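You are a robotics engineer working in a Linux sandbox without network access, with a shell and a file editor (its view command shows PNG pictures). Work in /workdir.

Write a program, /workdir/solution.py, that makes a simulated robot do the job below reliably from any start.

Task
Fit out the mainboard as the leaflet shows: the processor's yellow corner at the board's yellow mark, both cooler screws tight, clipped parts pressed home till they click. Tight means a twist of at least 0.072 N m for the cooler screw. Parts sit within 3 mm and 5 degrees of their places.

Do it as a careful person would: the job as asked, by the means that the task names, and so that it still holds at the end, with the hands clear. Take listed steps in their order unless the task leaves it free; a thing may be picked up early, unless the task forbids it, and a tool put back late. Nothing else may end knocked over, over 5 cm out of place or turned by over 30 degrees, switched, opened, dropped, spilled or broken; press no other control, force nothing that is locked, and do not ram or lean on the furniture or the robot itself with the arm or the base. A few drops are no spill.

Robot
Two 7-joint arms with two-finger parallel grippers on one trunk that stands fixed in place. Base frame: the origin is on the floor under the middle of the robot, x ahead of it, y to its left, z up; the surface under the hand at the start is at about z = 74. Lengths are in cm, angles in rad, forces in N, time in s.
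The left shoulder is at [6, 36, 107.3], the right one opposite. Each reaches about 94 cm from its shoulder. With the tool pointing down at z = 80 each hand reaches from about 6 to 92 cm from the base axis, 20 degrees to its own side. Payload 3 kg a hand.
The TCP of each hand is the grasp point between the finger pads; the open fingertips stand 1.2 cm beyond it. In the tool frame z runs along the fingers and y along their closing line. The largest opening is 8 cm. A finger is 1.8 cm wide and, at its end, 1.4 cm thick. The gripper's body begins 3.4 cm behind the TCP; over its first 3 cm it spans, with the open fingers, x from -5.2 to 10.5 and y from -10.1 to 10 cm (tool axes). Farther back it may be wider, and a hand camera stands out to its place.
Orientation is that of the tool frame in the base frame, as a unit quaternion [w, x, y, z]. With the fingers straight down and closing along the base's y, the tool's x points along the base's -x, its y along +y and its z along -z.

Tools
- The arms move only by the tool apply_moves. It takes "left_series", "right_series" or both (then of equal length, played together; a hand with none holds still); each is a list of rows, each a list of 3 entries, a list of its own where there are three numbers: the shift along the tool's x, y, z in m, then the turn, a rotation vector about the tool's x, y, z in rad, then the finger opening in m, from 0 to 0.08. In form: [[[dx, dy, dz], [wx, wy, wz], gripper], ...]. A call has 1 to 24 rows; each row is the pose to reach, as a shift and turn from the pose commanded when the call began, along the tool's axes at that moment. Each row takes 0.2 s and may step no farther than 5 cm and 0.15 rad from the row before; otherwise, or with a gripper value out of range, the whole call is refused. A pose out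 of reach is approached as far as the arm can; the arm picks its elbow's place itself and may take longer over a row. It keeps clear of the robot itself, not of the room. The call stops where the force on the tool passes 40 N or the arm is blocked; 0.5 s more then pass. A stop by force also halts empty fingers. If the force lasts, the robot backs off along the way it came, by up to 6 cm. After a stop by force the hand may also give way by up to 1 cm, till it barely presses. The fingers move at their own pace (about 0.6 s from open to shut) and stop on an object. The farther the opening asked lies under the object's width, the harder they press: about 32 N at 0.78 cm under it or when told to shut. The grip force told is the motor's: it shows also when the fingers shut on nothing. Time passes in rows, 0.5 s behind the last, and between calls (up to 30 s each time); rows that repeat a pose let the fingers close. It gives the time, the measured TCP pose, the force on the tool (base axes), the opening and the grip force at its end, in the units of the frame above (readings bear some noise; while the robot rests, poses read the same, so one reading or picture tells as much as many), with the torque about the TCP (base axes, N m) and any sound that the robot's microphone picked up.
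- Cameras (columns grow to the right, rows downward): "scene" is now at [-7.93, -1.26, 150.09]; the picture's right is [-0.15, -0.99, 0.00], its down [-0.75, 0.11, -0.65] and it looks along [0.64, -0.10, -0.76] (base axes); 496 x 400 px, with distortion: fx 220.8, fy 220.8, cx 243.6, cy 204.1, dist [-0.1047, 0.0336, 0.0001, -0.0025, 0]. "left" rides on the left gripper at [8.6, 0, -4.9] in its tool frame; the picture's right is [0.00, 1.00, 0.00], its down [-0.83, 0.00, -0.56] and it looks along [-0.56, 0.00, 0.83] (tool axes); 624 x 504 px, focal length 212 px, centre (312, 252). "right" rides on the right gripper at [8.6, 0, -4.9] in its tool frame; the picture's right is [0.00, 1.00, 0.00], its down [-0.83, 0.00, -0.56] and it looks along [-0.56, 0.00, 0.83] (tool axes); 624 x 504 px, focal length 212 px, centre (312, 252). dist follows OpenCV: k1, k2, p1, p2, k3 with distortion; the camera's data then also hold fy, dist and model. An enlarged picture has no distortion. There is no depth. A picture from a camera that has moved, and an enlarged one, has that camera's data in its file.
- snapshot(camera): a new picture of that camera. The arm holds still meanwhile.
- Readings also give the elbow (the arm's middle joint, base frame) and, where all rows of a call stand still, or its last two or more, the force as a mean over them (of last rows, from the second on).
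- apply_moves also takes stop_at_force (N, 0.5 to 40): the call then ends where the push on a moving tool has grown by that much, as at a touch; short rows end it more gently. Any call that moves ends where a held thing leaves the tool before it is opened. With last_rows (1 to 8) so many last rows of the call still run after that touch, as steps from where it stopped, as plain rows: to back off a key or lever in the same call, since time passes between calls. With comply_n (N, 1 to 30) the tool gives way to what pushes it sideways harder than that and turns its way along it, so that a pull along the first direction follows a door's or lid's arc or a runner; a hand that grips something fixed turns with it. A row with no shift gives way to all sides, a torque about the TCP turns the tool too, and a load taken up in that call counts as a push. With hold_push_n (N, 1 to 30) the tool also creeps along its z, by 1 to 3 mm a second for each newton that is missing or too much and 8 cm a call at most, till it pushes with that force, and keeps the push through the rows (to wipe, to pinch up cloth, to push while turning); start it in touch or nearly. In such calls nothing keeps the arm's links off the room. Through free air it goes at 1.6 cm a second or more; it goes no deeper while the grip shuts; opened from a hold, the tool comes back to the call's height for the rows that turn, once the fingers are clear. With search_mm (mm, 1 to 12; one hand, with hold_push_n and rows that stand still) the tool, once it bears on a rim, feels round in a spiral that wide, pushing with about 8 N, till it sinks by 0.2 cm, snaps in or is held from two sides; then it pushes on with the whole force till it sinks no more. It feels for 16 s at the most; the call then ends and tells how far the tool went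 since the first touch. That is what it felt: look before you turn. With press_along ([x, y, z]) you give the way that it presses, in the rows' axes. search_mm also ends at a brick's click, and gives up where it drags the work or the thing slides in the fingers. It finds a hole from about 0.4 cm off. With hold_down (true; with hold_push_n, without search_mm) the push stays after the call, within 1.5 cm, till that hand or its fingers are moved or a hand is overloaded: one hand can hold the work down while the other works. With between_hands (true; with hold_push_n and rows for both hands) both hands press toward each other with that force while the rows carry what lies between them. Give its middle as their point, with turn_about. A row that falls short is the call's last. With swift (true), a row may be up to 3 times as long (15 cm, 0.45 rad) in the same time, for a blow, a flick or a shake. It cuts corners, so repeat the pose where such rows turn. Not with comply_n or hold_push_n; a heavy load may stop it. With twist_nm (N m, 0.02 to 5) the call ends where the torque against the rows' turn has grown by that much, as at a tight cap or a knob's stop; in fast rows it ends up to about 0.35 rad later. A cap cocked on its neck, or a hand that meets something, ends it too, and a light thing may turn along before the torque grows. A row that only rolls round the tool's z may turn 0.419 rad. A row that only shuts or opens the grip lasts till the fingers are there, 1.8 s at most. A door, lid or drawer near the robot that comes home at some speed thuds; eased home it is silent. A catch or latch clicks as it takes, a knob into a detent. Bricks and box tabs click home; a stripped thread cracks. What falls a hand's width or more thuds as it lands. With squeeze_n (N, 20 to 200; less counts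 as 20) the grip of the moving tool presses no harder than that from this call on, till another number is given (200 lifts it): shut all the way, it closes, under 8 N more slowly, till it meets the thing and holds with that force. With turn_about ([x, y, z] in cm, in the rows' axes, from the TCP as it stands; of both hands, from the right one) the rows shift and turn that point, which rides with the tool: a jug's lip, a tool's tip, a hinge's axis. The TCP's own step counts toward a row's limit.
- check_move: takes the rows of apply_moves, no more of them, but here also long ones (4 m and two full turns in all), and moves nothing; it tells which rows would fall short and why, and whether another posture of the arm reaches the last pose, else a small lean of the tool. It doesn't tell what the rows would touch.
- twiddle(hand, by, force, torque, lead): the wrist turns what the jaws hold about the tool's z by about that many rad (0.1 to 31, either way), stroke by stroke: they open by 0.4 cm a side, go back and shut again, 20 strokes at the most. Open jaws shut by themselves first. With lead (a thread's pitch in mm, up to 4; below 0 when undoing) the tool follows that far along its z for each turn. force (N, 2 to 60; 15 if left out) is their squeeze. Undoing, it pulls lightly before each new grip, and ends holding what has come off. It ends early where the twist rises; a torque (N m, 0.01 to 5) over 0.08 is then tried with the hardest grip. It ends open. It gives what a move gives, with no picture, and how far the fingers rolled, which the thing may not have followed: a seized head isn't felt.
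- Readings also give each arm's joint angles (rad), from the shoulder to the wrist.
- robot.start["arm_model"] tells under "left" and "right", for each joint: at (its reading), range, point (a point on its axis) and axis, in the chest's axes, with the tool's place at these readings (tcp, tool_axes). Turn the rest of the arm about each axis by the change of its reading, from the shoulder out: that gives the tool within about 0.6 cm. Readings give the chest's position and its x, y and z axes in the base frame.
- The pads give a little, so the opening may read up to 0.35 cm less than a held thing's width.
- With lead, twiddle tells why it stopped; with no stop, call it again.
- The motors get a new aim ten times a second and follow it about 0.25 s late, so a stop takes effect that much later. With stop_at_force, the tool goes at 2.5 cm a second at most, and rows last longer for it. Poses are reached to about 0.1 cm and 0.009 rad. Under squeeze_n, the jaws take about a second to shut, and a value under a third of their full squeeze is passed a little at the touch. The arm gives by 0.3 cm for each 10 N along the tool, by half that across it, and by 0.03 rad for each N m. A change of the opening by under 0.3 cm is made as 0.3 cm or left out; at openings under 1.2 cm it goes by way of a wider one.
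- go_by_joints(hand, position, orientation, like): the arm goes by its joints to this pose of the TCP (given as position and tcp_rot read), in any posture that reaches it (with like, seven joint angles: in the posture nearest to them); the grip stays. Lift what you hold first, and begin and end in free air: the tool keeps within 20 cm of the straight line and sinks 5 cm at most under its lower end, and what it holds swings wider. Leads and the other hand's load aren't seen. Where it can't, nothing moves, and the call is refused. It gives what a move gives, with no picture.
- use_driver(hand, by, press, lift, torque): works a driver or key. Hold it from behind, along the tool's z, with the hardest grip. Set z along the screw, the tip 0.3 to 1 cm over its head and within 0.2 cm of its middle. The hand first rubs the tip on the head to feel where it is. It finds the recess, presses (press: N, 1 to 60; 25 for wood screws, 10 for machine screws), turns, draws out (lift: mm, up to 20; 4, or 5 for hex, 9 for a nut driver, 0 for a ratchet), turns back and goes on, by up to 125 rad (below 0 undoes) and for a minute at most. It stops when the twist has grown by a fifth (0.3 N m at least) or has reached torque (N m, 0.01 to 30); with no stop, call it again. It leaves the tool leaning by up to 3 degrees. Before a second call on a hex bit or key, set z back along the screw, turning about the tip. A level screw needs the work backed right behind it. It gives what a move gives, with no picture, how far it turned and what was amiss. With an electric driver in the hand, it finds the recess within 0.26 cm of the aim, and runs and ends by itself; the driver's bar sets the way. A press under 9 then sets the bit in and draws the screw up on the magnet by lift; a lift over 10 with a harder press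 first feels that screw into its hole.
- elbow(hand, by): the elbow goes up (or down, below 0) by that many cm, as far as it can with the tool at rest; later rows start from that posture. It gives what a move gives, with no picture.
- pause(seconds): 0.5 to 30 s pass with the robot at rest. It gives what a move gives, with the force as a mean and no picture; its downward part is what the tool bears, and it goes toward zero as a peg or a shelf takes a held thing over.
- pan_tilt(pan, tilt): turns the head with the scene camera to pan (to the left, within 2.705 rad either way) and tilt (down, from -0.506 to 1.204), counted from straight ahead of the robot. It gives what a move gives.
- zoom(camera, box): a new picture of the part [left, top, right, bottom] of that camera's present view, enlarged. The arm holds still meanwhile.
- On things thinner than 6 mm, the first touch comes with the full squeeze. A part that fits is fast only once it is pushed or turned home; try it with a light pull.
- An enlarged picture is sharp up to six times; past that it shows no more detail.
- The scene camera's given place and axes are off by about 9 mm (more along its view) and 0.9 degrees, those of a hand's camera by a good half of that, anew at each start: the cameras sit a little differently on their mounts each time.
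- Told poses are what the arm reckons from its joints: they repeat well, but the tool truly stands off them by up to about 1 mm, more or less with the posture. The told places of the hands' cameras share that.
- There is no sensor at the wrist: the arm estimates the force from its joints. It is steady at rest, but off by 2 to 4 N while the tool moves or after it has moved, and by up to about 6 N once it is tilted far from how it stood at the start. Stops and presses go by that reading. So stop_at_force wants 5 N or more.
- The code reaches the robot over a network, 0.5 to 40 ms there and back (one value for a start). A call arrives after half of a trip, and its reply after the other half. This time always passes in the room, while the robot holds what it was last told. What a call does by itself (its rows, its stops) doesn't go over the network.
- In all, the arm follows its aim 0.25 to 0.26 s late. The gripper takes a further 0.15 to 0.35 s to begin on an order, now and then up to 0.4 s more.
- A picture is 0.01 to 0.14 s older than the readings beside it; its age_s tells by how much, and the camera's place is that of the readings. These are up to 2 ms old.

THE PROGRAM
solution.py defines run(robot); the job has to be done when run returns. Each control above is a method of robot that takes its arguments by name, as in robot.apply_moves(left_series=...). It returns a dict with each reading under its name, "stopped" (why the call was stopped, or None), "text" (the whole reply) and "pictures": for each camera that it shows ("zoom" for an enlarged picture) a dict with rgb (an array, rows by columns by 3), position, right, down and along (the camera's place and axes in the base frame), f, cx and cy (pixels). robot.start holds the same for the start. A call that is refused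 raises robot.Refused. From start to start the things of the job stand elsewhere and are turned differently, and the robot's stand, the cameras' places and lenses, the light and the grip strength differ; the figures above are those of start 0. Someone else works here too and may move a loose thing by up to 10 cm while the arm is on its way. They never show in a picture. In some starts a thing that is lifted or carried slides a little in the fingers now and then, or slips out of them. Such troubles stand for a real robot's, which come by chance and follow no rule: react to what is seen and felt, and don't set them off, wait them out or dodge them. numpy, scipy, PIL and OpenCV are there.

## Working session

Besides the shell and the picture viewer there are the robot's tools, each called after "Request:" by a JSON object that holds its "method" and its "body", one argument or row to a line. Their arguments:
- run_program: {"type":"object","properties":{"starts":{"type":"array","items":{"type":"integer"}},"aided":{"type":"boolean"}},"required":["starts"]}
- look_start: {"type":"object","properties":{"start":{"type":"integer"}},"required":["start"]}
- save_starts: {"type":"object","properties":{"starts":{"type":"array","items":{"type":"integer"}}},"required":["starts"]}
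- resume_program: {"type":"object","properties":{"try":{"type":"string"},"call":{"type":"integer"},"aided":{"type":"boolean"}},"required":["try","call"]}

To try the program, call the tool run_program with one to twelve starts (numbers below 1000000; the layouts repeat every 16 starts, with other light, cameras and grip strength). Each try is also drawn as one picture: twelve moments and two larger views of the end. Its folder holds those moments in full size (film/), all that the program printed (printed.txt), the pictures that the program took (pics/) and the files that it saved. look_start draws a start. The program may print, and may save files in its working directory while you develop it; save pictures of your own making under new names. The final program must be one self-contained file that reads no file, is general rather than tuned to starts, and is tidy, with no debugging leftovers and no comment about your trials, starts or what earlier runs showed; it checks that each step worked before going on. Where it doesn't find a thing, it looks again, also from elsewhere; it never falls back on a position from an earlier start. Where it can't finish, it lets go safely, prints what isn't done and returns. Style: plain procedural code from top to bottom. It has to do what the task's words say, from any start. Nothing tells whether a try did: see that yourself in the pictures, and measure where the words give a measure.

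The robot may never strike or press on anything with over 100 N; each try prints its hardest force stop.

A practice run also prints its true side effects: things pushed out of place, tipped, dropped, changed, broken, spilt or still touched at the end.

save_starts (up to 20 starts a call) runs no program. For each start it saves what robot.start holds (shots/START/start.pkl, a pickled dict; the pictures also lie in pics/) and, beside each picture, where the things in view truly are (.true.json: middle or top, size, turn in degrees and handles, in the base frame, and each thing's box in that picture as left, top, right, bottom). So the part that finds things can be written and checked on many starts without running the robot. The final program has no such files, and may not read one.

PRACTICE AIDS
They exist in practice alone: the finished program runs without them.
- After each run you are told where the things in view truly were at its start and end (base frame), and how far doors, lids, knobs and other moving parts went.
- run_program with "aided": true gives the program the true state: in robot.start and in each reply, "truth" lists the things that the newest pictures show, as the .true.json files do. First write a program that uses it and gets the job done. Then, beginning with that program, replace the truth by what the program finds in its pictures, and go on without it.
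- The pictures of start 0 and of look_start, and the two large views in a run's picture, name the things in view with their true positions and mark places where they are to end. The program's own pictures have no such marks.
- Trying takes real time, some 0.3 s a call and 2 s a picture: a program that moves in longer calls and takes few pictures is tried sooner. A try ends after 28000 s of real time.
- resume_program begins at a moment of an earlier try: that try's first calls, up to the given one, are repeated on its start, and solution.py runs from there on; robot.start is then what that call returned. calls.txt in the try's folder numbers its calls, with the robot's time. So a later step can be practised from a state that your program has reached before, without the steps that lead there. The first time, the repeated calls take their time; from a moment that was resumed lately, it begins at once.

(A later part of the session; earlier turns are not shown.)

```bash
cd /workdir && cat src/g_plan.py
```

```text
# ---------------------------------------------------------------- planning

def from_above(cost, yaw, span, x, y, tips, top):
    """Grasps (cost, pose, width) with the fingertips at the height tips, upright and leaning."""
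    result = []
    for lean in np.radians([0, -12, 12, -24, 24, -36, 36, -48, 48]):
        depth = top - tips
        corner = (1.2 * np.sin(lean) - 0.9 * np.cos(lean) * np.sign(lean)) * max(1 - depth / 1.8, 0)
        corner *= min(1, 0.9 * abs(np.tan(lean)) / depth)  # a shallow grasp is made with the pad's lower corner
        pose = shift(-corner, 0, tips + 1.2 * np.cos(lean) + 0.9 * abs(np.sin(lean))) @ spin([0, -lean, 0]) @ DOWN
        result.append((cost + 8 * lean ** 2 + abs(lean), flat(x, y, 0, yaw) @ pose, span))
    return result


def seen_from(frame, grasps):
    return [(cost, frame @ pose, span) for cost, pose, span in grasps]


def holds_from(grasps, rolls=(0,), play=0.8):
    """The grasps, either way round, with the tool's pose and the fingers' width both shut and open.

    To a thin thing, the open fingers may come rolled about its x by some degrees; shutting them turns it square.
    """
    table = [(cost + abs(roll) / 9, pose @ turn("z", flip), span, span + play + abs(roll) / 18,
              shift(*pose[:3, 3]) @ turn("x", roll) @ shift(*-pose[:3, 3]) @ pose @ turn("z", flip), roll == 0, span - 0.4)
             for cost, pose, span in grasps for flip in (0, 180) for roll in rolls if span < 3 or not roll]
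    return SimpleNamespace(**dict(zip(("cost", "grasp", "span", "opening", "reach", "square", "least"),
                                      map(np.array, zip(*table)))))


def hold_of(holds, k):
    return SimpleNamespace(**{key: values[k] for key, values in vars(holds).items()})


def part(seat, ways, entry, home, grasps, clips=True, **options):
    """A part: its seat on the board, in how many ways it fits there, how far above the seat it may first
    meet something, under which height it has found its way in, and how it can be held."""
    return SimpleNamespace(seats=np.array([flat(*seat, 360 * k / ways) for k in range(ways)]), entry=entry,
                           home=home, clips=clips, holds=holds_from(grasps, **options))


SCREW_LYING = inverse(POSTURES["screw"][0]) @ shift(z=TABLE)
SCREW_GRASPS = (
    [(abs(lean) / 15 + 0.3 * abs(x), shift(z=1.17) @ turn("y", lean) @ shift(x, 0, 0.95) @ DOWN, 0.9)
     for lean in (0, -10, 10, -20, 20) for x in (0, -0.45, 0.45) if x * lean <= 0]
    + [(0, SCREW_LYING @ shift(-0.22, 0, 1.28) @ DOWN, 0.45)]
    + seen_from(SCREW_LYING, from_above(1, 0, 0.9, 1.13, 0, 0.08, 0.8)))
VIDEO_GRASPS = (
    [grasp for x in (0.3, -1.3) for grasp in from_above(abs(x), 0, 2.1, x, -0.975, 4.1, 6.33)]
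    + [grasp for x, bottom in ((7.4, 0.54), (-3.1, 0)) for grasp in seen_from(
        turn("x", -90), from_above(0, 0, 6.33 - bottom, x, -(6.33 + bottom) / 2, -1.1, 0.9))]
    + seen_from(turn("x", 90), from_above(0, 0, 5.28, 7.4, 3.46, 0.4, 1.93)))
MEMORY_GRASPS = [grasp for y in (0, -2.5, 2.5) for grasp in from_above(abs(y), 90, 0.62, 0, y, 1.9, 3.45)]
NETWORK_GRASPS = [grasp for x in (0.3, -1.3, 1.8) for grasp in from_above(abs(x - 0.3), 0, 0.76, x, -0.3, 3.2, 5)]
PARTS = {  # in the leaflet's order
    "processor": part((-1.4, 4, 0.3), 1, 0.3, 0.13, from_above(0, 0, 3.15, 0, 0, 0.2, 0.44)
                      + from_above(0.3, 90, 3.15, 0, 0, 0.2, 0.44), clips=False, play=0.4),
    "frame": part((-1.4, 4, 0), 4, 0.75, 0.18, from_above(0, 0, 5.78, 0, 0, 0.2, 0.7)
                  + from_above(0, 90, 5.78, 0, 0, 0.2, 0.7), clips=False),
    "low sink": part((-1.4, 8.8, 0.14), 2, 0.75, 0.4, from_above(0, 0, 1.6, 0, 0, 0.75, 1.5)
                     + from_above(3, 90, 4.8, 0, 0, 0.8, 1.5)),
    "tall sink": part((-8.6, 4.4, 0.14), 2, 0.75, 0.4, from_above(0, 0, 4.6, 0, 0, 1.0, 2.2)
                      + from_above(1, 90, 2.2, 0, 0, 0.7, 2.2)),
    "drive sink": part((-3.6, -1.4, 0.14), 2, 0.75, 0.4, from_above(0, 0, 2.2, 0, 0, 0.64, 1)
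                       + from_above(3, 90, 6, 0, 0, 0.45, 1)),
    "chipset sink": part((8, -6.8, 0.14), 2, 0.75, 0.4, from_above(0, 0, 3.6, 0, 0, 0.25, 1.2)
                         + from_above(0.5, 0, 3.6, 0, 0, 0.66, 1.2) + from_above(3, 90, 2.6, 0, 0, 0.45, 1.2)),
    "cooler": part((-1.4, 4, 0.74), 2, 0.95, 0.25, from_above(0, 0, 5.8, 0, 0, 1.3, 3)
                   + from_above(2, 90, 5.8, 0, 0, 1.4, 3), clips=False),
    "screw 1": part((3.3, 4, 0.82), 48, 0.55, 0.25, SCREW_GRASPS, clips=False),
    "screw 2": part((-6.1, 4, 0.82), 48, 0.55, 0.25, SCREW_GRASPS, clips=False),
    "fan": part((-1.4, 4, 3.74), 4, 0.6, 0.35, from_above(0, 0, 6, 0, 0, 0.25, 1.5)
                + from_above(0, 90, 6, 0, 0, 0.25, 1.5)),
    "memory 1": part((6.6, 2.8, 0.19), 1, 0.6, 0.37, MEMORY_GRASPS),
    "memory 2": part((9, 2.8, 0.19), 1, 0.6, 0.37, MEMORY_GRASPS),
    "network card": part((-6.35, -8.8, 0.15), 1, 0.6, 0.37, NETWORK_GRASPS),
    "video card": part((-3.2, -4.4, 0.15), 1, 0.8, 0.55, VIDEO_GRASPS, rolls=(0, -11, 11, -20, 20, -28, 28)),
}
DRIVER_HOLDS = holds_from(from_above(0, 90, 4.2, 0, 0, 18.2, 21.7) + from_above(1, 0, 4.2, 0, 0, 18.2, 21.7), play=1.6)


def pinched(points, pose, spare):
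    """The range in the tool's y of the points that lie between the pads, taken as larger by spare."""
    x, y, z = apply(inverse(pose), points).T
    y = y[(np.abs(x) < 0.9 + spare) & (np.abs(z - 0.3) < 0.9 + spare)]
    return np.array([y.min(), y.max()]) if len(y) else np.zeros(2)


def makeshift_holds(name, play=0.8, askew=False):
    """Holds for a thing that has fallen anyhow: from above, closing along one of its own axes.

    Askew, they close in any direction, and the thing may turn in the fingers as they shut.
    """
    model, vertical, grasps = model_of(name), S.things[name][2, :3], []
    ways, skin = np.eye(3)[np.abs(vertical) < 0.55], np.vstack([model.face, model.edge])
    if name == "network card":  # its chips leave no room for a fingertip
        skin = np.vstack([skin, skin[(np.abs(skin[:, 1]) < 0.1) & (skin[:, 2] > 0.56)] - [0, 0.6, 0]])
    for across in [(turn("z", yaw) @ S.things[name])[0, :3] for yaw in range(0, 180, 15)] if askew else ways:
        frame, up = np.eye(4), unit(vertical - across * (vertical @ across))
        frame[:3, :3] = np.column_stack([np.cross(across, up), across, up])
        frame[:3, 3] = model.middle
        points = apply(inverse(frame), skin)
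        step = min(model.radius / 3, 1.1)
        count = int((points[:, 0].max() + 0.5) / step)
        for x in step * np.arange(-count, count + 1):
            top = points[np.abs(points[:, 0] - x) < 0.9, 2].max(initial=-np.inf)
            for tips in {max(points[:, 2].min() + 0.1, top - depth) for depth in (0.32, 0.5, 1, 1.7)[not askew:]}:
                for cost, pose, _ in from_above(abs(x) / 3, 0, 0, x, 0, tips, top) if top > tips + 0.2 else []:
                    inner, outer = pinched(points, pose, -0.1), pinched(points, pose, 0.1)
                    if 0.3 < np.ptp(inner) and np.ptp(outer) < 7.1 and (askew or np.ptp(outer) < np.ptp(inner) + 0.1):
                        span = outer if askew else inner
                        grasps.append((cost + 0.6 / (top - tips), frame @ pose @ shift(y=span.mean()), np.ptp(span)))
    if not grasps:
        raise Trouble(f"the {name} offers no hold")
    holds = holds_from(grasps, play=play)
    holds.least *= not askew
    return holds


def hand_gaps(poses, openings, others, floor=TABLE):
    """The least gap to the others of the hand at each pose with each opening, and on its way in."""
    least = np.zeros(len(poses))
    for opening in np.unique(openings):
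        these = openings == opening
        least[these] = np.minimum(*(gaps(poses[these] @ shift(z=-back), hand_boxes(opening), others, floor)
                                    for back in (0, 1.5)))
    return least


def strain(hand, poses, openings, others, rise=3.5, slack=0.0):
    """How awkward each pose is for the hand, which also has to rise from it; infinite where it cannot.

    With slack, the hand may seem to overlap the others by that much.
    """
    costs = np.full(len(poses), np.inf)
    gap = hand_gaps(poses, openings, others) + slack
    fine = np.flatnonzero(gap > 0.03)
    if len(fine):
        angles, room = postures(hand, poses[fine])
        room = np.minimum(room, postures(hand, raised(poses[fine], rise))[1])
        gap = np.minimum.reduce([gap[fine], arm_gaps(hand, angles) + 0.5,
                                 hand_gaps(raised(poses[fine], 1.5), openings[fine], others) + slack])
        costs[fine] = np.where(np.minimum(room, gap) > 0.03, 0.12 / room.clip(0.03) + 0.1 / gap.clip(0.03), np.inf)
    return costs


def easiest(hand, places, grasps, openings, others, rise=3.5, slack=0.0):
    """For each grasp, the least strain with the thing at one of the places, and that place."""
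    poses = (np.asarray(places)[:, None] @ grasps).reshape(-1, 4, 4)
    table = strain(hand, poses, np.tile(openings, len(places)), others, rise, slack).reshape(len(places), -1)
    return table.min(0), np.asarray(places)[table.argmin(0)]


def hold_costs(name, holds):
    """The costs of the holds; infinite where the gripper's body would touch the thing."""
    poses, halves = hand_boxes(8)
    clear = gaps(holds.grasp, (poses[6:], halves[6:]), model_of(name).boxes, -np.inf) > 0.15
    return np.where(clear, holds.cost, np.inf)


def seat_costs(name, hand, holds):
    """The strain of seating the part with this hand in each of the holds."""
    return easiest(hand, S.things["board"] @ PARTS[name].seats, holds.grasp, holds.span + 0.4, obstacles(name))[0]


def meetings(name, giver, given, taken):
    """Low poses of the part in free air where the one hand can hold it so and the other take it so."""
    down, across = unit(given[:3, 2] + taken[:3, 2]), unit(taken[:3, 2] - given[:3, 2]) * side_of(giver)
    level = np.eye(4)
    level[:3, :3] = np.cross(down, across), across, -down
    level = level @ shift(*-(given[:3, 3] + taken[:3, 3]) / 2)
    poses = np.array([flat(x, y, z, yaw) @ turn("y", lean) @ level for x in (42, 52, 62) for y in (-24, -12, 0, 12, 24)
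                      for z in (79, 83, 88, 94) for yaw in (0, -30, 30) for lean in (0, -20)])
    others = obstacles(name)
    costs = np.where(gaps(poses, model_of(name).boxes, others) > 2, (poses @ given)[:, 2, 3] / 10, np.inf)
    costs += 1.0 * (np.abs(apply(inverse(S.things["board"]), (poses @ given)[:, :3, 3])[:, :2]) < 15).all(1)
    for hand, grasp in ((giver, given), (other_hand(giver), taken)):
        fine = np.flatnonzero(np.isfinite(costs) & (gaps(poses @ grasp, hand_boxes(8), others) > 1.5))
        if not len(fine):
            return []
        angles, room = postures(hand, poses[fine] @ grasp)
        room = np.minimum(room, postures(hand, poses[fine] @ grasp @ shift(z=-8))[1])
        more = np.full(len(poses), np.inf)
        more[fine] = np.where((room > 0.2) & (arm_gaps(hand, angles) > 1), 0.5 / room.clip(0.2), np.inf)
        costs += more
    return poses[np.argsort(costs)[:min(6, np.isfinite(costs).sum())]]


def taking_costs(name, taker):
    """The costs of the part's holds for a hand that is to take it over and seat it."""
    holds = PARTS[name].holds
    return np.where(holds.square, hold_costs(name, holds) + seat_costs(name, taker, holds), np.inf)


def handovers(name, giver, given, span, costs, slack=0.0):
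    """The ways in which the other hand can take the part over, as its hold and the part's pose."""
    holds = PARTS[name].holds
    gap = hand_gaps(holds.grasp, holds.opening, placed(hand_boxes(span + 0.5), given), -np.inf) + slack
    askew = np.abs(holds.grasp[:, :3, 2] @ given[:3, 2]) < 0.95
    costs = np.where((gap > 0.05) & askew, costs + 0.1 / gap.clip(0.05), np.inf)
    for k in np.argsort(costs)[:min(4, np.isfinite(costs).sum())]:
        for pose in meetings(name, giver, given, holds.grasp[k]):
            yield hold_of(holds, k), pose


def free_spots(name, lying=None):
    """Poses at which the thing could lie on the bare table, as usual or in the given postures."""
    model = model_of(name)
    places = [shift(x, y) for x in np.arange(S.table_edge + model.radius + 3, 70, 3) for y in range(-48, 49, 3)]
    room = (shift(z=TABLE + 2)[None], np.array([[model.radius + 2.5] * 2 + [1]]))
    costs = [max(np.linalg.norm(place[:2, 3] - shoulder(hand)[:2]) for hand in HANDS) - 2 * gap
             + 0.25 * np.linalg.norm(place[:2, 3] - middle_of(name)[:2]) if gap > 0 else np.inf
             for place, gap in zip(places, gaps(places, room, obstacles(name), -np.inf))]
    chosen = []
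    for k in np.argsort(costs)[:np.isfinite(costs).sum()]:
        if len(chosen) < 4 and all(np.linalg.norm(places[k] - other) > 7 for other in chosen):
            chosen.append(places[k])
    return [place @ turn("z", yaw) @ shift(*-apply(pose, model.middle)[:2]) @ pose for place in chosen
            for yaw in range(0, 360, 45) for pose in lying or ON_TABLE.get(name.rstrip(" 12"), [shift(z=TABLE)])]


def fingertips(pose, span):
    return apply(pose, [[0, -span / 2, 1.2], [0, span / 2, 1.2]])


def staleness(name, tips):
    """How often the thing has been tried with the fingertips at about these places."""
    distances = [min(np.abs(tips - old).max(), np.abs(tips - old[::-1]).max()) for other, old in S.tried if other == name]
    return np.exp(-np.square(distances)).sum()


def picks_of(name, holds, rise=3.5, slack=0.0):
    """The ways to take the thing up, the easiest first; those that have been tried before cost more."""
    pose, picks = S.things[name], []
    standing = name in SCREWS and abs(pose[2, 2]) > 0.9
    alike = [pose @ turn("z", yaw) for yaw in (range(0, 360, 30) if standing else [0])]
    for hand in HANDS:
        costs, poses = easiest(hand, alike, holds.reach, holds.opening, obstacles(name), rise, slack)
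        costs += hold_costs(name, holds)
        for k in np.flatnonzero(np.isfinite(costs)):
            tips = fingertips(poses[k] @ holds.reach[k], holds.span[k])
            picks.append(SimpleNamespace(cost=costs[k] + 1.2 * staleness(name, tips), hand=hand, number=k,
                                         pose=poses[k], hold=hold_of(holds, k), tips=tips))
    return sorted(picks, key=lambda plan: plan.cost)


def cheapest(picks, more):
    """The best pick, given what each hold costs each hand later on, and its cost; None if there is none."""
    costs = [plan.cost + more[plan.hand][plan.number] for plan in picks] + [np.inf]
    return picks[np.argmin(costs)] if min(costs) < np.inf else None, min(costs)


def pick_to_pass(name, picks):
    """The easiest pick after which the other hand can take the part over and seat it."""
    costs = {hand: taking_costs(name, other_hand(hand)) for hand in HANDS}
    for plan in picks[:400]:
        for _ in handovers(name, plan.hand, plan.hold.grasp, plan.hold.span, costs[plan.hand]):
            return plan
    return None


def pick_to_lay(name, picks):
    """The easiest pick after which the part can be laid on the table the right way up."""
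    spots = free_spots(name)
    for plan in [plan for plan in picks if spots and (spots[0] @ plan.hold.grasp)[2, 2] < -0.5][:24]:
        if easiest(plan.hand, spots, plan.hold.grasp[None], [plan.hold.span + 0.6], obstacles(name))[0][0] < np.inf:
            return plan
    return None


def plan_pick(name, laid):
    """How to pick the part up, and what for: to "seat" it, to "lay" it down in a handier way, or to "free" it.

    It is laid down where there is no other way, or, unless that has been done before, only an awkward one.
    """
    for play, slack in ((None, 0), (0.8, 0), (0.4, 0.15)):
        holds = makeshift_holds(name, play) if play else PARTS[name].holds
        picks = picks_of(name, holds, slack=slack)
        direct, cost = cheapest(picks, {hand: seat_costs(name, hand, holds) for hand in HANDS})
        print("plan", name, play, len(picks), round(float(cost), 1))  #dbg
        aside = pick_to_lay(name, picks) if cost > 6 else None
        if laid or name in CARDS + SCREWS or not aside:
            plan = direct or pick_to_pass(name, picks)
            if plan:
                return plan, "seat"
        if aside:
            return aside, "lay"
    for play, slack in ((0.7, 0), (0.4, 0.15), (0.3, 0.35)):
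        for plan in picks_of(name, makeshift_holds(name, play, askew=True), slack=slack):
            print("plan askew", name, play, round(float(plan.cost), 1))  #dbg
            return plan, "free"
    raise Trouble(f"no hand can take the {name}")


def plan_driver():
    """How to pick the driver up so that it reaches both screws and its stand."""
    for makeshift in (False, True):
        holds = makeshift_holds("driver") if makeshift else DRIVER_HOLDS
        stops = [S.things["board"] @ PARTS[name].seats[::4] @ shift(z=1) for name in SCREWS] + [driver_places(range(0, 360, 30))]
        more = {hand: sum(easiest(hand, places, holds.grasp, holds.span, obstacles("driver"))[0]
                          for places in stops) for hand in HANDS}
        plan, cost = cheapest(picks_of("driver", holds, 8), more)
        print("plan driver", makeshift, cost)  #dbg
        if plan:
            return plan
    raise Trouble("no hand can bring the driver to the screws")


def driver_places(yaws):
    """The driver's pose in its stand, turned by each of these angles."""
    return np.array([S.things["stand"] @ S.in_stand @ turn("z", yaw) for yaw in yaws])
```

```bash
cd /workdir && cat src/h_hold.py src/i_fit.py
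```

```text
# ---------------------------------------------------------------- holding

IN_PADS = np.array([1, 0, 1, 0, 1, 0])  # how a thing can slide between the fingers, in the tool's axes


def held_pose(hand):
    return tool(hand) @ S.held[hand][1]


def goal_for(hand, pose):
    """The tool's pose that puts the held thing at this pose."""
    return pose @ inverse(S.held[hand][1])


def held_fit(name, view, before):
    """Fits a held thing to a picture: where it was, where it may have sagged to, else wherever it fits."""
    pivot, spread = view.tool @ shift(z=0.6), np.array([0.1, 0.1, 0.1, 0.02, 0.03, 0.02])
    best = refine(name, [view], before, before, spread, pivot)
    sag = unit(-view.tool[2, :3] * IN_PADS[:3])
    reach = 0.2 * model_of(name).radius + 0.2
    near = [shift(*depth * sag) for depth in (0.13, 0.26, 0.4)]
    far = [nudge(slide) for slide in S.random.uniform(-1, 1, (120, 6)) * [0.6 * reach, 0, reach, 0, 0.12, 0]]
    lever = apply(inverse(pivot) @ before, model_of(name).middle)
    drooped = [turn("y", pitch) for pitch in range(-90, 91, 6)
               if name in CARDS and apply(pivot @ turn("y", pitch), lever)[2] < apply(pivot, lever)[2]]
    for good, slides, gain, looser in ((0.93, near, 0.04, 1), (0.66, far + drooped, 0.17, 2)):
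        if best[1] < good:
            starts = pivot @ np.array(slides) @ inverse(pivot) @ before
            fits = [refine(name, [view], start, start, spread * looser, pivot, reach=0.15 * looser) for start in starts]
            best = max([best] + [found for found in fits if found[1] > best[1] + gain], key=lambda found: found[1])
    return best


def in_hand(hand):
    """Measures how the held thing sits in the fingers. Gives the angle by which it has turned in them."""
    name, grip = S.held[hand]
    model = model_of(name)
    view = photograph(hand, apply(held_pose(hand), model.middle), 1.1 * model.radius + 0.3)
    check_holds()
    pose, match = held_fit(name, view, view.tool @ grip)
    keep("held", view, pose=pose, name=name)  #dbg
    print("in hand", name, six(inverse(view.tool) @ pose @ inverse(grip)), round(match, 2), width(hand))  #dbg
    if match > 0.7 * clear_match(name):
        S.held[hand] = name, inverse(view.tool) @ pose
    return apart(grip, S.held[hand][1])[1]


def stand_off(name, grasp, pose=None, opening=0.0):
    """How far the hand has to back off from this grasp for its fingertips to be clear of the thing.

    Given the thing's pose, the fingers, at this opening, are to be clear of the things round it as well.
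    """
    backs = np.arange(1, 9, 0.25)
    poses = np.array([grasp @ shift(z=-back) for back in backs])
    clear = gaps(poses, hand_boxes(0), model_of(name).boxes, -np.inf) > 0.6
    if pose is not None:
        clear &= gaps(pose @ poses @ shift(z=0.3), hand_boxes(opening), obstacles(name)) > 0.15
    return backs[clear.argmax()] if clear.any() else backs[-1]


def reach_in(hand, goal, back, force):
    """Moves the open fingers round a thing from back cm away; draws back if they meet something."""
    settle(hand, goal @ shift(z=0.3 - back), 0.07)
    for _ in range(2):
        if not move(hand, goal, 0.4, stop_at_force=force)["stopped"]:
            break
    print("reach in", six(inverse(goal) @ tool(hand)))  #dbg
    if apart(tool(hand), goal)[0] > 0.25:
        move(hand, goal @ shift(z=-back), 1)
        raise Trouble("the fingers met something")
    settle(hand, goal, 0.06)


def grip_shut(hand, name, pose, hold, askew=0.0):
    """Shuts the fingers on a thing; tells whether they hold it. Caught askew, it may seem that much wider."""
    set_fingers(hand, 0)
    if S.reading[hand + "_gripper_force"] < 10:
        stay(hand, 4)
    print("shut", width(hand), hold.span, brief(S.reading, {hand + "_series": 0}))  #dbg
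    if not max(hold.least, 0.15) < width(hand) < hold.span + 0.16 + askew:
        set_fingers(hand, hold.opening)
        return False
    S.held[hand] = name, nudge(IN_PADS * six_of(inverse(tool(hand)) @ pose @ hold.reach)) @ inverse(hold.grasp)
    return True


def pick(name, plan, rise=3.5):
    """Takes a thing up."""
    hand, hold, model = plan.hand, plan.hold, model_of(name)
    S.tried.append((name, plan.tips))
    print("pick", name, hand, six(hold.reach @ DOWN), float(hold.opening))  #dbg
    pose, back = plan.pose, stand_off(name, hold.reach, plan.pose, hold.opening)
    set_fingers(hand, hold.opening)
    travel(hand, pose @ hold.reach @ shift(z=-back))
    view = photograph(hand, middle_of(name), 1.2 * model.radius + 0.3)
    if in_sight(name, view, pose):
        freedom = LEVEL * [1, 1, 1, 1, 1, name not in SCREWS or abs(pose[2, 2]) < 0.9]
        pose, match = fit(name, [view], pose, min(0.15, 0.1 * model.radius), freedom)
        keep(name, view, pose=pose)  #dbg
        print("hover", name, six(inverse(plan.pose) @ pose), round(match, 2), back)  #dbg
        if match < 0.75 * clear_match(name) or apart(pose @ hold.reach, plan.pose @ hold.reach)[0] > 0.6:
            raise Trouble(f"the {name} is no longer where it was")
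    S.things[name] = S.origin = pose
    goal = pose @ hold.reach
    reach_in(hand, goal, back, 8)
    if not grip_shut(hand, name, pose, hold, 0 if hold.square else 0.35):
        move(hand, goal @ shift(z=-back), 1)
        raise Trouble(f"the fingers did not get hold of the {name}")
    if move(hand, raised(tool(hand), rise), 0.7)["stopped"]:
        raise Trouble(f"the {name} does not come free")


def release(hand, others):
    """Opens the fingers as far as the others leave room, and draws them back."""
    name, grip = S.held[hand]
    S.things[name], S.held[hand] = held_pose(hand), None
    openings = width(hand) + np.array([1.6, 1.2, 0.9, 0.65, 0.45])
    room = hand_gaps(np.tile(tool(hand), (5, 1, 1)), openings, others, -np.inf)
    set_fingers(hand, openings[np.argmax(room > min(0.25, room[-1] - 0.02))])
    move(hand, tool(hand) @ shift(z=-stand_off(name, inverse(grip))), 0.7)


def strain_at(hand, places, wider):
    """The strain of having the held thing at each of the places, with room to open the fingers wider.

    If there is no other way, the fingers may brush against things.
    """
    poses = goal_for(hand, np.reshape(places, (-1, 4, 4)))
    for slack in (0, 0.15, 0.3):
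        costs = strain(hand, poses, np.full(len(poses), width(hand) + wider), obstacles(), slack=slack)
        if np.isfinite(costs).any():
            break
    return costs


def put_down(hand, places):
    """Sets the held thing down at the handiest of the places."""
    name = S.held[hand][0]
    costs = strain_at(hand, places, 0.6) + [apart(place, held_pose(hand))[0] / 100 for place in places]
    if not np.isfinite(costs).any():
        raise NoWay(f"there is no place for the {name}")
    place = places[costs.argmin()]
    print("put down", name, show(place))  #dbg
    travel(hand, goal_for(hand, raised(place, 3)))
    if in_hand(hand) > 8:
        travel(hand, goal_for(hand, raised(place, 3)))
    settle(hand, goal_for(hand, raised(place, 2.6)), 0.08)
    move(hand, goal_for(hand, raised(place, -0.15)), 0.3, stop_at_force=6)
    release(hand, obstacles())
    S.things[name] = place


def meet(giver):
    """Brings the held part and the other hand together. Gives the hold that this hand is to take."""
    (name, grip), taker = S.held[giver], other_hand(giver)
    park(taker)
    for hold, place in handovers(name, giver, inverse(grip), width(giver), taking_costs(name, taker), slack=0.15):
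        goal, ready = goal_for(giver, place), place @ hold.grasp @ shift(z=-stand_off(name, hold.grasp) - 4)
        if route(giver, S.aim[giver], goal, all_but(giver)) \
                and route(taker, S.aim[taker], ready, joined(obstacles(), placed(carried(giver), goal))):
            print("handover", show(place), six(hold.grasp @ DOWN), hold.span)  #dbg
            set_fingers(taker, hold.opening)
            travel(giver, goal)
            travel(taker, ready, alone=False)
            return hold
    raise NoWay(f"the {name} cannot be passed to the other hand")


def seen_by_taker(giver, grasp):
    """The pose of the part in the one hand as the other hand's camera sees it."""
    name, before = S.held[giver][0], held_pose(giver)
    model = model_of(name)
    view = photograph(other_hand(giver), apply(before, model.middle), 1.1 * model.radius + 0.4)
    sight = np.linalg.qr((before[:3, 3] - camera(view)[:3, 3])[:, None], "complete")[0]
    pivot = shift(*(before @ grasp)[:3, 3])
    pivot[:3, :3] = sight * np.linalg.det(sight)
    pose, match = refine(name, [view], before, before, np.array([0.05, 0.2, 0.2, 0.015, 0.015, 0.015]), pivot,
                         placed(hand_boxes(width(giver)), tool(giver)), 0.25)
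    keep("taker", view, pose=pose, name=name)  #dbg
    print("taker sees", six(inverse(before @ grasp) @ pose @ grasp), round(match, 2))  #dbg
    return pose if match > 0.7 * clear_match(name) else before


def hand_over(giver):
    """Passes the held part to the other hand, in a hold with which that one can seat it."""
    name, taker, hold = S.held[giver][0], other_hand(giver), meet(giver)
    back = stand_off(name, hold.grasp) + 0.4
    if in_hand(giver) > 8:
        raise Trouble(f"the {name} has turned in the fingers")
    move(taker, held_pose(giver) @ hold.grasp @ shift(z=-back), 1.5, stop_at_force=8)
    pose = seen_by_taker(giver, hold.grasp)
    checkpoint("meeting")  #dbg
    reach_in(taker, pose @ hold.grasp, back, 6)
    if not grip_shut(taker, name, pose, hold, 0.1 * hold.span):
        move(taker, pose @ hold.grasp @ shift(z=-back - 4), 1)
        raise Trouble(f"the other hand did not get hold of the {name}")
    release(giver, placed(hand_boxes(width(taker)), tool(taker)))
    move(giver, tool(giver) @ shift(z=-5), 2)
    in_hand(taker)


# ---------------------------------------------------------------- fitting a part

ROUND_ABOUT = np.array([(0, 0), (0, 0), (1, 0), (-1, 0), (0, 1), (0, -1), (1, 1), (-1, -1), (1, -1), (-1, 1)])


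def sight_board(hand, point):
    """Measures the board's pose by the dots round a point on it. Tells whether they were seen."""
    board = S.things["board"]
    for target, half in ((0.8 * point * [1, 1, 0], 6), (0 * point, 11)):
        view = photograph(hand, apply(board, target), half)
        match = match_dots(view, board, 0.3) or match_dots(view, board, 1.5)
        keep("dots", view)  #dbg
        print("dots", match and (six(inverse(board) @ match[0]), len(match[1])))  #dbg
        if match and len(match[1]) >= 10:
            put("board", levelled(match[0]))
            return True
    return False


def best_seat(hand):
    """The handiest way to seat the part as it is held; None if there is none."""
    seats = PARTS[S.held[hand][0]].seats
    costs = strain_at(hand, S.things["board"] @ seats, 0.4)
    print("seat costs", costs.min().round(1))  #dbg
    return seats[costs.argmin()] if np.isfinite(costs).any() else None


def over_seat(hand, seat, height):
    return goal_for(hand, raised(S.things["board"] @ seat, height))


def off_seat(hand, seat):
    """The held thing's pose as seen from its seat."""
    return inverse(S.things["board"] @ seat) @ held_pose(hand)


def push_down(hand, force, count, **options):
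    way = S.aim[hand][:3, :3].T @ [0, 0, -1]
    return stay(hand, count, hold_push_n=force, press_along=way.tolist(), **options)


def bear_down(hand, force):
    """Takes a step toward pressing with this force, and straight down, although the arm gives slantwise."""
    felt = S.reading[hand + "_force"] - S.idle
    down = 0.04 * np.clip(force - felt[2], -20, 7)
    inward = unit((shoulder(hand) - tool(hand)[:3, 3])[:2])
    move(hand, shift(*(0.007 * felt[:2] + 0.15 * down * inward), -down) @ S.aim[hand])


def ease_off(hand):
    """Takes the push off what the hand bears on."""
    for _ in range(5):
        if S.reading[hand + "_force"][2] - S.idle[2] > 4:
            bear_down(hand, 0)
    print("eased", brief(S.reading, {hand + "_series": 0}))  #dbg


def bring_over(hand, seat, height):
    """Brings the held thing above its seat and measures the board from there."""
    for _ in range(2):
        travel(hand, over_seat(hand, seat, height))
        if sight_board(hand, seat[:3, 3]):
            return
        park(hand)
        locate("board")


def lower(hand, seat, aside):
    """Lowers the held part onto its seat, a little aside, till it touches. Tells whether it has gone in."""
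    name = S.held[hand][0]
    kind, aim, turned = PARTS[name], seat @ shift(*aside), in_hand(hand)
    if turned > 15 and name not in SCREWS or turned > 3 and best_seat(hand) is None:
        raise Trouble(f"the {name} has turned in the fingers")
    settle(hand, over_seat(hand, aim, kind.entry + 0.3))
    S.idle = np.array(S.reading[hand + "_force"])
    print("over", six(off_seat(hand, seat)))  #dbg
    for _ in range(2):
        move(hand, over_seat(hand, aim, -0.1), 0.15, stop_at_force=6)
        print("lowered", six(off_seat(hand, seat)))  #dbg
        if off_seat(hand, seat)[2, 3] < kind.home:
            return True
    return False


def back_up(hand, seat):
    """Lifts the held part off its seat and measures the board anew."""
    move(hand, raised(tool(hand), PARTS[S.held[hand][0]].entry + 0.9 - off_seat(hand, seat)[2, 3]), 0.5)
    sight_board(hand, seat[:3, 3])


def lay_in(hand, seat):
    """Lays a loose part into its seat; where it catches, tries again a little aside."""
    name = S.held[hand][0]
    for aside in 0.09 * ROUND_ABOUT:
        if lower(hand, seat, aside):
            if name not in SCREWS:
                push_down(hand, 8, 4)
                ease_off(hand)
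            return
        back_up(hand, seat)
    raise Trouble(f"the {name} does not go into its seat")


def press_home(hand):
    """Pushes down ever harder till the clips snap, and eases off again; tells whether they did."""
    for _ in range(14):
        if "snap" in S.sounds or S.reading[hand + "_force"][2] - S.idle[2] > 31:
            break
        bear_down(hand, 34)
        print("push", show(tool(hand)), brief(S.reading, {hand + "_series": 0}))  #dbg
    ease_off(hand)
    return "snap" in S.sounds


def clip_in(hand, seat):
    """Presses a part home till it clicks; where it catches, feels round for the way in."""
    name, S.sounds = S.held[hand][0], ""
    for attempt, aside in enumerate(0.09 * ROUND_ABOUT[:6]):
        entered = lower(hand, seat, aside)
        if attempt and not entered:
            push_down(hand, 14, 4, search_mm=4)
            print("searched", six(off_seat(hand, seat)), brief(S.reading, {hand + "_series": 0}))  #dbg
        if (entered or attempt) and press_home(hand) or "snap" in S.sounds:
            return
        if entered and (attempt > 1 or tool(hand)[2, 2] > -0.96):
            release(hand, obstacles())
            raise Trouble(f"the {name} has to be gripped anew to be pressed home")
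        back_up(hand, seat)
    raise Trouble(f"the {name} does not click home")


def seat_taken(name, pose):
    """The seat in which a part with this pose sits; None if there is none."""
    for seat in PARTS[name].seats:
        away = inverse(S.things["board"] @ seat) @ pose
        lowest, angle = (-0.7, 10) if name in SCREWS else (-0.25, 3)
        if np.hypot(*away[:2, 3]) < 0.2 and lowest < away[2, 3] < 0.25 and apart(np.eye(4), away)[1] < angle:
            return seat
    return None


def seen_seated(hand, name):
    """Whether a picture shows the part to sit in its seat."""
    model, pose = model_of(name), S.things[name]
    view = photograph(hand, middle_of(name), 1.2 * model.radius + 0.3)
    spread = np.array([0.05, 0.05, 0.2, 0.03, 0.03, 0.01]) * np.repeat([1, 3 / model.radius], 3)
    found, match = refine(name, [view], pose, pose, spread, pose, obstacles(name))
    keep("after", view, pose=found, name=name)  #dbg
    print("after", six(inverse(pose) @ found), round(match, 2))  #dbg
    return match > 0.8 * clear_match(name) and seat_taken(name, found) is not None


def seat_part(hand):
    """Puts the held part into its seat, and notes it as seated once that is heard or seen."""
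    name, seat = S.held[hand][0], best_seat(hand)
    if seat is None:
        raise Trouble(f"the {name} cannot be seated as it is held")
    kind = PARTS[name]
    bring_over(hand, seat, kind.entry + 1.6)
    checkpoint("over " + name)  #dbg
    if kind.clips:
        clip_in(hand, seat)
        S.seats[name] = seat
    else:
        lay_in(hand, seat)
    print("seated", six(off_seat(hand, seat)))  #dbg
    release(hand, obstacles())
    put(name, S.things["board"] @ seat)
    move(hand, raised(tool(hand), 1.5))
    if not kind.clips and seen_seated(hand, name):
        S.seats[name] = seat


def let_go(hand):
    """Sets down what the hand holds: in its stand or on the bare table, else where it was taken, else anyhow."""
    name = S.held[hand][0]
    move(hand, raised(tool(hand), 2), 0.7)
    if name == "driver":
        return return_driver(hand)
    for places in (free_spots(name), [S.origin], free_spots(name, [resting(name, held_pose(hand))])):
        try:
            return put_down(hand, places)
        except NoWay:
            continue
    set_down_here(hand)


def set_down_here(hand):
    """Lowers the held thing till it touches, and lets it go."""
    move(hand, raised(tool(hand), TABLE - tool(hand)[2, 3]), 0.5, stop_at_force=6)
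    release(hand, obstacles())


def recover():
    """Frees the hands after a mishap, and looks round if things may have been pushed."""
    for hand in HANDS:
        if S.held[hand]:
            let_go(hand)
    if S.doubt or "board" not in S.things:
        locate("board")
        renew_stock()


def install(name):
    """Fetches a part and fits it, with new attempts after a mishap."""
    laid = False
    for attempt in range(14):
        try:
            recover()
            if name in S.seats:
                return
            if name in SCREWS and not S.before:
                S.before = look_round(middle_of("board") + [0, 0, 2], 14)
            locate(name)
            seat = None if PARTS[name].clips else seat_taken(name, S.things[name])
            if seat is not None:
                S.seats[name] = seat
                continue
            plan, purpose = plan_pick(name, laid)
            pick(name, plan)
            in_hand(plan.hand)
            if purpose == "free":
                put_down(plan.hand, free_spots(name, [resting(name, held_pose(plan.hand))]))
            elif purpose == "lay":
                put_down(plan.hand, free_spots(name))
                laid = True
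            elif best_seat(plan.hand) is None:
                checkpoint("picked " + name)  #dbg
                hand_over(plan.hand)
                seat_part(other_hand(plan.hand))
            else:
                seat_part(plan.hand)
        except Trouble as trouble:
            print("Trying again:", trouble)
            trouble_seen(trouble)  #dbg
            if attempt % 3 == 2 and name in known(*S.seats):
                S.lost[name] = S.things.pop(name)  # perhaps something else has been taken for it
    if name not in S.seats:
        raise Trouble(f"the {name} could not be fitted")
```

```bash
cd /workdir && cat src/j_screws.py src/k_run.py src/f_locate.py
```

```text
# ---------------------------------------------------------------- the screws

def sight_tip(hand):
    """Measures where the held driver's tip is; the driver may have tipped in the fingers."""
    view = photograph(hand, apply(held_pose(hand), [0, 0, 6]), 4)
    check_holds()
    starts = [view.tool @ turn("y", pitch) @ S.held[hand][1] for pitch in (0, -1.3, 1.3, -2.6, 2.6, -4, 4)]
    spread = np.array([0.1, 0.1, 0.05, 0.01, 0.02, 0.01])
    fits = [refine("driver", [view], start, start, spread, view.tool, reach=0.3) for start in starts]
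    found, match = max(fits, key=lambda found: found[1] + 0.1 * (found is fits[0]))
    keep("tip", view, pose=found, name="driver")  #dbg
    print("tip", six(inverse(held_pose(hand)) @ found), [round(f[1], 2) for f in fits])  #dbg
    if match > 0.4:
        S.held[hand] = "driver", inverse(view.tool) @ found


def draw_out(hand, weight):
    """Takes the push and the twist off the bit, which else sticks in the screw's head."""
    move(hand, raised(S.aim[hand], 0.5))
    for _ in range(3):
        tip = shift(*held_pose(hand)[:3, 3])
        move(hand, tip @ turn("z", 1.5) @ inverse(tip) @ S.aim[hand])
        move(hand, raised(S.aim[hand], 0.3))
        print("draw", brief(S.reading, {hand + "_series": 0}))  #dbg
        if S.reading[hand + "_force"][2] > weight - 4.5:
            break
    move(hand, raised(S.aim[hand], 2), 0.5)


def tighten(hand, name):
    """Drives a screw in till it has sunk and the driver's clutch clicks."""
    heads = PARTS[name].seats @ shift(z=1.35)
    head = heads[strain_at(hand, S.things["board"] @ heads, 0).argmin()]
    bring_over(hand, head, 4)
    for aside in 0.15 * ROUND_ABOUT[:6]:
        sight_tip(hand)
        settle(hand, over_seat(hand, head @ shift(*aside), 0.5), 0.06)
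        checkpoint("drive")  #dbg
        S.sounds, lowest, weight = "", np.inf, S.reading[hand + "_force"][2]
        for _ in range(6):
            push_down(hand, 12, 12)
            height = off_seat(hand, head)[2, 3]
            print("drive", six(off_seat(hand, head)), brief(S.reading, {hand + "_series": 0}))  #dbg
            if "click" in S.sounds or height > lowest - 0.03 or height < -1.3:
                break
            lowest = height
        if "click" in S.sounds and height < -0.38:
            S.tight.append(name)
        draw_out(hand, weight)
        if name in S.tight:
            return
        sight_board(hand, head[:3, 3])
    del S.seats[name]
    raise Trouble(f"the {name} does not get tight")


def return_driver(hand):
    """Puts the driver back into its stand, turned as it stood if that can be done."""
    yaws = np.arange(-180, 180, 10)
    for attempt in range(4):
        place = driver_places(yaws)[(strain_at(hand, driver_places(yaws), 0.6) + np.abs(yaws)).argmin()]
        travel(hand, goal_for(hand, raised(place, 8)))
        view = photograph(hand, middle_of("stand"), 14)
        keep("stand", view, pose=S.things["stand"])  #dbg
        if renew("stand", [view]):
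            continue
        sight_tip(hand)
        settle(hand, goal_for(hand, raised(place, 6.9)), 0.08)
        move(hand, goal_for(hand, raised(place, -0.2)), 0.5, stop_at_force=7)
        if attempt and held_pose(hand)[2, 3] > place[2, 3] + 1.5:
            push_down(hand, 9, 4, search_mm=8)
            move(hand, raised(tool(hand), place[2, 3] - 0.2 - held_pose(hand)[2, 3]), 0.5, stop_at_force=7)
        print("driver back", six(inverse(place) @ held_pose(hand)))  #dbg
        if held_pose(hand)[2, 3] < place[2, 3] + 1.5:
            release(hand, obstacles())
            return put("driver", place)
        move(hand, raised(tool(hand), 1.5), 0.7)
    raise Trouble("the driver does not go back into its stand")


def driver_stands():
    return "driver" in S.things and S.things["driver"][2, 2] > 0.99 and S.things["driver"][2, 3] < TABLE + 2.2


def tighten_screws():
    """Fetches the electric driver, tightens both screws and puts it back, with new attempts after a mishap."""
    for _ in range(6):
        try:
            recover()
            for name in SCREWS:
                install(name)
            if len(S.tight) == 2 and driver_stands():
                return
            locate("driver")
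            if driver_stands():
                S.in_stand = inverse(S.things["stand"]) @ S.things["driver"]
            plan = plan_driver()
            pick("driver", plan, rise=8)
            for name in SCREWS:
                if name not in S.tight:
                    tighten(plan.hand, name)
            return return_driver(plan.hand)
        except Trouble as trouble:
            print("Trying again:", trouble)
            trouble_seen(trouble)  #dbg
    raise Trouble("the work with the driver could not be finished")


# ---------------------------------------------------------------- the job

def get_ready():
    """Finds all things, with new attempts if that fails."""
    for _ in range(3):
        try:
            return prepare()
        except Trouble as trouble:
            print("Looking again:", trouble)
            trouble_seen(trouble)  #dbg
    raise Trouble("the things could not be found")


def clear_hands():
    """Sets down whatever is still held, and takes the hands away from the work."""
    for hand in HANDS:
        for step in (let_go, set_down_here):
            try:
                if S.held[hand]:
                    step(hand)
            except Trouble as trouble:
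                print("While letting go:", trouble)
    for hand in HANDS:
        try:
            park(hand)
        except Trouble as trouble:
            print("While drawing back:", trouble)


def run(robot):
    start_up(robot)
    try:
        get_ready()
        for name in PARTS:
            install(name)
            checkpoint(name)  #dbg
            if name == SCREWS[-1]:
                tighten_screws()
                checkpoint("tight")  #dbg
    except Trouble as trouble:
        print("Giving up:", trouble)
        say("Giving up:", trouble)  #dbg
    clear_hands()
    undone = [f"{name} not fitted" for name in PARTS if name not in S.seats]
    undone += [f"{name} not tight" for name in SCREWS if name not in S.tight]
    undone += ["driver not in its stand"] * (not driver_stands())
    print("Not done: " + ", ".join(undone) if undone else "All parts are fitted and both screws are tight.")
    say(S.calls, undone or "ALL DONE")  #dbg


def in_sight(name, view, pose):
    """Whether enough of a thing in this pose would show in the picture to tell."""
    model, eye = model_of(name), camera(view)[:3, 3]
    points = apply(pose, model.edge[visible_edges(model, apply(inverse(pose), eye), model.cores)])
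    return covered(points, eye, joined(fingers_in(view), obstacles(name, "holder"))).mean() < 0.65


def clear_match(name):
    """The share of its edges that shows a thing to be where it was fitted."""
    return 0.58 if name in SCREWS + CARDS + ("driver",) else 0.72


def yellow_corner(view, pose, match):
    """The processor's pose, turned so that the yellow corner is at its -x, -y; a poor match if that does not show."""
    image = cv2.GaussianBlur(view.rgb.astype(np.float32), (0, 0), 2) * S.balance[view.hand]
    poses = [pose @ turn("z", 90 * k) for k in range(4)]
    red, green, blue = image[cells(image, project(view, [apply(p, [-1.25, -1.25, 0.44]) for p in poses]))].T
    yellow = (np.minimum(red, green) - blue) / (red + 10)
    print("yellow", yellow)  #dbg
    return poses[yellow.argmax()], match if yellow.max() > np.sort(yellow)[-2] + 0.15 else min(match, 0.4)


def shows_top(name, view, pose):
    """Whether the picture shows the grey label on the fan's hub, or the seams at the frame's corners."""
    if name == "fan":
        image = cv2.GaussianBlur(view.rgb.astype(np.float32), (0, 0), 3) * S.balance[view.hand]
        red, _, blue = image[cells(image, project(view, apply(pose, [0, 0, 1.4])))]
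        print("hub", (red - blue) / (red + 10))  #dbg
        return red - blue < 0.33 * (red + 10)
    across, along = np.meshgrid(np.linspace(2.45, 2.8, 12), np.linspace(2.245, 2.485, 13))
    image, seams = np.log(cv2.GaussianBlur(view.rgb[..., 0].astype(np.float32), (0, 0), 0.6) + 5), np.zeros(2)
    for quarter in range(4):
        for side in (-1, 1):
            points = apply(pose @ turn("z", 90 * quarter), np.dstack([side * across, along, 0 * along + 0.7]))
            profile = cv2.remap(image, np.float32(project(view, points) - 0.5), None, cv2.INTER_LINEAR).mean(1)
            seams[quarter % 2] += (np.minimum(profile[:-6], profile[6:]) - profile[3:-3]).max() / 4
    print("seams", seams)  #dbg
    return seams.max() > 0.025


def right_side(name, views, pose):
    """The pose of the fan or the frame, whose two sides have one shape, with its top where that shows."""
    sides = [pose, pose @ shift(z=2 * model_of(name).middle[2]) @ turn("x", 180)]
    facing = np.array([[unit(apply(inverse(side), camera(view)[:3, 3]))[2] for side in sides] for view in views])
    view, side = np.unravel_index(facing.argmax(), facing.shape)
    return sides[side if shows_top(name, views[view], sides[side]) else 1 - side]


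def put(name, pose):
    """Notes where a thing is. The board takes the parts on it along."""
    if name in SCREWS and abs(pose[2, 2]) < 0.9:
        pose = pose @ turn("z", np.degrees(np.arctan2(-pose[2, 1], -pose[2, 0])))  # its x points down
    S.things[name] = pose
    if name == "board":
        S.things.update({part: pose @ seat for part, seat in S.seats.items()})


def levelled(pose):
    return flat(*pose[:3, 3], heading(pose))


def inspect(name, pose, level=True):
    """Looks from close by whether the thing is near this pose. Gives the pose that fits best and its match.

    If the thing is thought to rest level, one picture may do.
    """
    model = model_of(name)
    target, views, found, match = apply(pose, model.middle), [], pose, 0
    if name == "board":
        match = match_dots(look_at(target, 20, 9), pose, 2.5)
        return (levelled(match[0]), 1) if match else (pose, 0)
    for around, lean, freedom in ((0, 0, LEVEL if level else FREE), (-70, 20, FREE)):
        try:
            views.append(look_at(target, 11 + model.radius, 1.2 * model.radius + 2, around, lean,
                                 name=name if name in SCREWS else None))
        except NoWay:
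            break
        guess = pose
        if name in SCREWS and not level:
            guess = search_fallen(name, [open_round(name, view, target) for view in views], target, 1, found)[0]
        elif name in SCREWS and pose[2, 2] < 0.9:
            guess = [*search(name, blanked(views, known(name)), target, 2.5)[0], pose][0]
        found, match = fit(name, views, guess, 0.1 if name in SCREWS else 0.4, freedom)
        keep(name, views[-1], pose=found)  #dbg
        print("inspect", name, show(pose), show(found), round(match, 2), likeness(name, views, found[None], 0.05))  #dbg
        if name in SCREWS:
            match = min(match, likeness(name, views, found[None], 0.05)[0])
        if name == "processor" and found[2, 2] > 0.3:
            found, match = yellow_corner(views[-1], found, match)
        if match < 0.25 or match > clear_match(name) and level and name != "video card":
            break
    if name in ("fan", "frame") and name in S.lost and views:
        found = right_side(name, views, found)
    return found, match


def candidates(name, views, near, radius):
    """The poses near a point at which the views suggest the thing to rest as usual, the likeliest first."""
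    if name not in SCREWS:
        carriers = {"processor": "rest", "driver": "stand"}.get(name, "holder" if name in CARDS else None)
        poses, scores = search(name, blanked(views, known(name, carriers)), near, radius, count=128)
        return list(poses[scores > 0.55])
    lying = [shift(*place[:2]) @ shift(-0.65) @ POSTURES["screw"][0] for place in specks(views)]
    standing = [S.things["block"] @ shift(x, 0, 0.8) for x in (-1.8, 1.8)]
    return [pose for pose in lying[:3] + standing + lying[3:10] if np.linalg.norm(pose[:2, 3] - near[:2]) < radius]


def near_seats(name, near, radius):
    """The poses near a point in which the part would lie if it had fallen onto a seat for its kind."""
    seats = [S.things["board"] @ PARTS[other].seats[0] for other in PARTS if other[:-1] == name[:-1]]
    return [raised(seat, 0.2 * PARTS[name].clips) for seat in seats if np.linalg.norm(seat[:2, 3] - near[:2]) < radius]


def is_other(name, pose):
    """Whether this is where the other thing of the same kind is."""
    return any(np.linalg.norm(apply(pose, model_of(name).middle) - middle_of(other)) < 1.2
               for other in known(name) if other[:-1] == name[:-1])


def rejections(name, pose):
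    """How often a close look has failed to show the thing at this place and with this side up."""
    middle = model_of(name).middle
    return sum(np.linalg.norm(apply(pose - old, middle)) < 1 and np.abs(pose - old)[2, :3].max() < 0.4
               for other, old in S.rejected if other == name)


def look_for(name, views, near, radius, last):
    """Inspects the places that the views suggest. Gives the best pose and its match."""
    poses, best = candidates(name, views, near, radius), (None, 0)
    usual, scores = len(poses), 2 - 0.01 * np.arange(len(poses))
    if last is not None and name != "board":
        poses += near_seats(name, near, radius)
        usual = len(poses)
        poses += list(search_fallen(name, views, near, radius, last)[:6])
        scores = likeness(name, views, np.array(poses), 0.04 * model_of(name).radius)
        scores[:usual] += 0.1 if name in dict(S.tried) and name not in SCREWS else 0.3
    left = [k for k, pose in enumerate(poses) if (k < usual or scores[k] > 0.25) and not is_other(name, pose)]
    for _ in range(min(len(left), 8 if name in SCREWS else 5)):
        k = max(left, key=lambda k: scores[k] - 0.15 * rejections(name, poses[k]))
        left.remove(k)
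        S.things[name] = poses[k]
        found, match = inspect(name, poses[k], k < usual)
        del S.things[name]
        match -= 0 if k < usual else misfit(name, found[None], relief(name))[0]
        if match > best[1] and not is_other(name, found):
            best = found, match
        if best[1] > max(clear_match(name), 0.68):
            break
        S.rejected.append((name, poses[k]))
    return best


def look_round(point, radius):
    """Views from up to three sides of all that lies round a point."""
    views, turned = [], S.random.uniform(-20, 20)
    for around, lean in ((0, 0), (-70, 20), (-40, -20)):
        try:
            views.append(look_at(point, 16 + radius, radius, turned + around, lean))
            keep("wide", views[-1])  #dbg
        except NoWay:
            continue
    return views


def board_changes():
    """New views of the board, with all wiped out that looks as it did before the screws were fetched."""
    views = []
    for old in S.before:
        travel(old.hand, old.tool)
        view = photograph(old.hand, middle_of("board") + [0, 0, 2], 14)
        view.open = changed(old, view)
        keep("changes", view, old=_plain(old))  #dbg
        views.append(view)
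    return views


def rests_as_usual(name):
    """Whether the thing is thought to rest as it would if it had not fallen."""
    pose = S.things[name]
    if name in SCREWS:
        return pose[2, 2] > 0.98 or abs(pose[2, 2] - 0.26) < 0.1 and pose[2, 3] < TABLE + 0.3
    return pose[2, 2] > 0.999 or name in CARDS


def locate(name):
    """Measures where a thing is. If it is not where it was, looks round that place and then everywhere."""
    if name in S.things:
        pose, match = inspect(name, S.things[name], rests_as_usual(name))
        if match > clear_match(name):
            return put(name, pose)
        S.lost[name] = S.things.pop(name)
        S.rejected.append((name, S.lost[name]))
        renew_stock()
    last, size = S.lost.get(name), model_of(name).radius
    near = middle_of("block") if last is None else np.append(apply(last, model_of(name).middle)[:2], TABLE + 1)
    wiped = ["board", *S.seats] if name in SCREWS else []  # there, much looks like a screw
    searches = [(30, board_changes)] * (name in SCREWS) + [(10 + size, lambda: blanked(look_round(near, 10 + size), wiped))]
    for radius, look in searches * (last is not None) + [(100, lambda: blanked(renew_stock(), wiped))]:
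        pose, match = look_for(name, look(), near, radius, last)
        if match > 0.85 * clear_match(name):
            S.lost.pop(name, None)
            return put(name, pose)
    raise Trouble(f"the {name} is not to be seen")


def prepare():
    """Finds all things, and how the cameras sit on the hands."""
    S.things = {}
    views = survey()
    balance_white(views)
    S.table_edge = table_edge(views)
    boards = search("board", blanked(views, []))[0]
    if not len(boards):
        raise Trouble("the board is not to be seen")
    S.things["board"] = boards[0]
    take_stock(views)
    S.things = {"board": find_board_and_mounts(S.things["board"])}
    take_stock(views)
    checkpoint("stock")  #dbg
    for pose in candidates(SCREWS[0], views, middle_of("block"), 35):
        missing = [name for name in SCREWS if name not in S.things]
        if missing and not is_other(missing[0], pose):
            pose, match = inspect(missing[0], pose)
            if match > clear_match(missing[0]) and not is_other(missing[0], pose):
                put(missing[0], pose)
```

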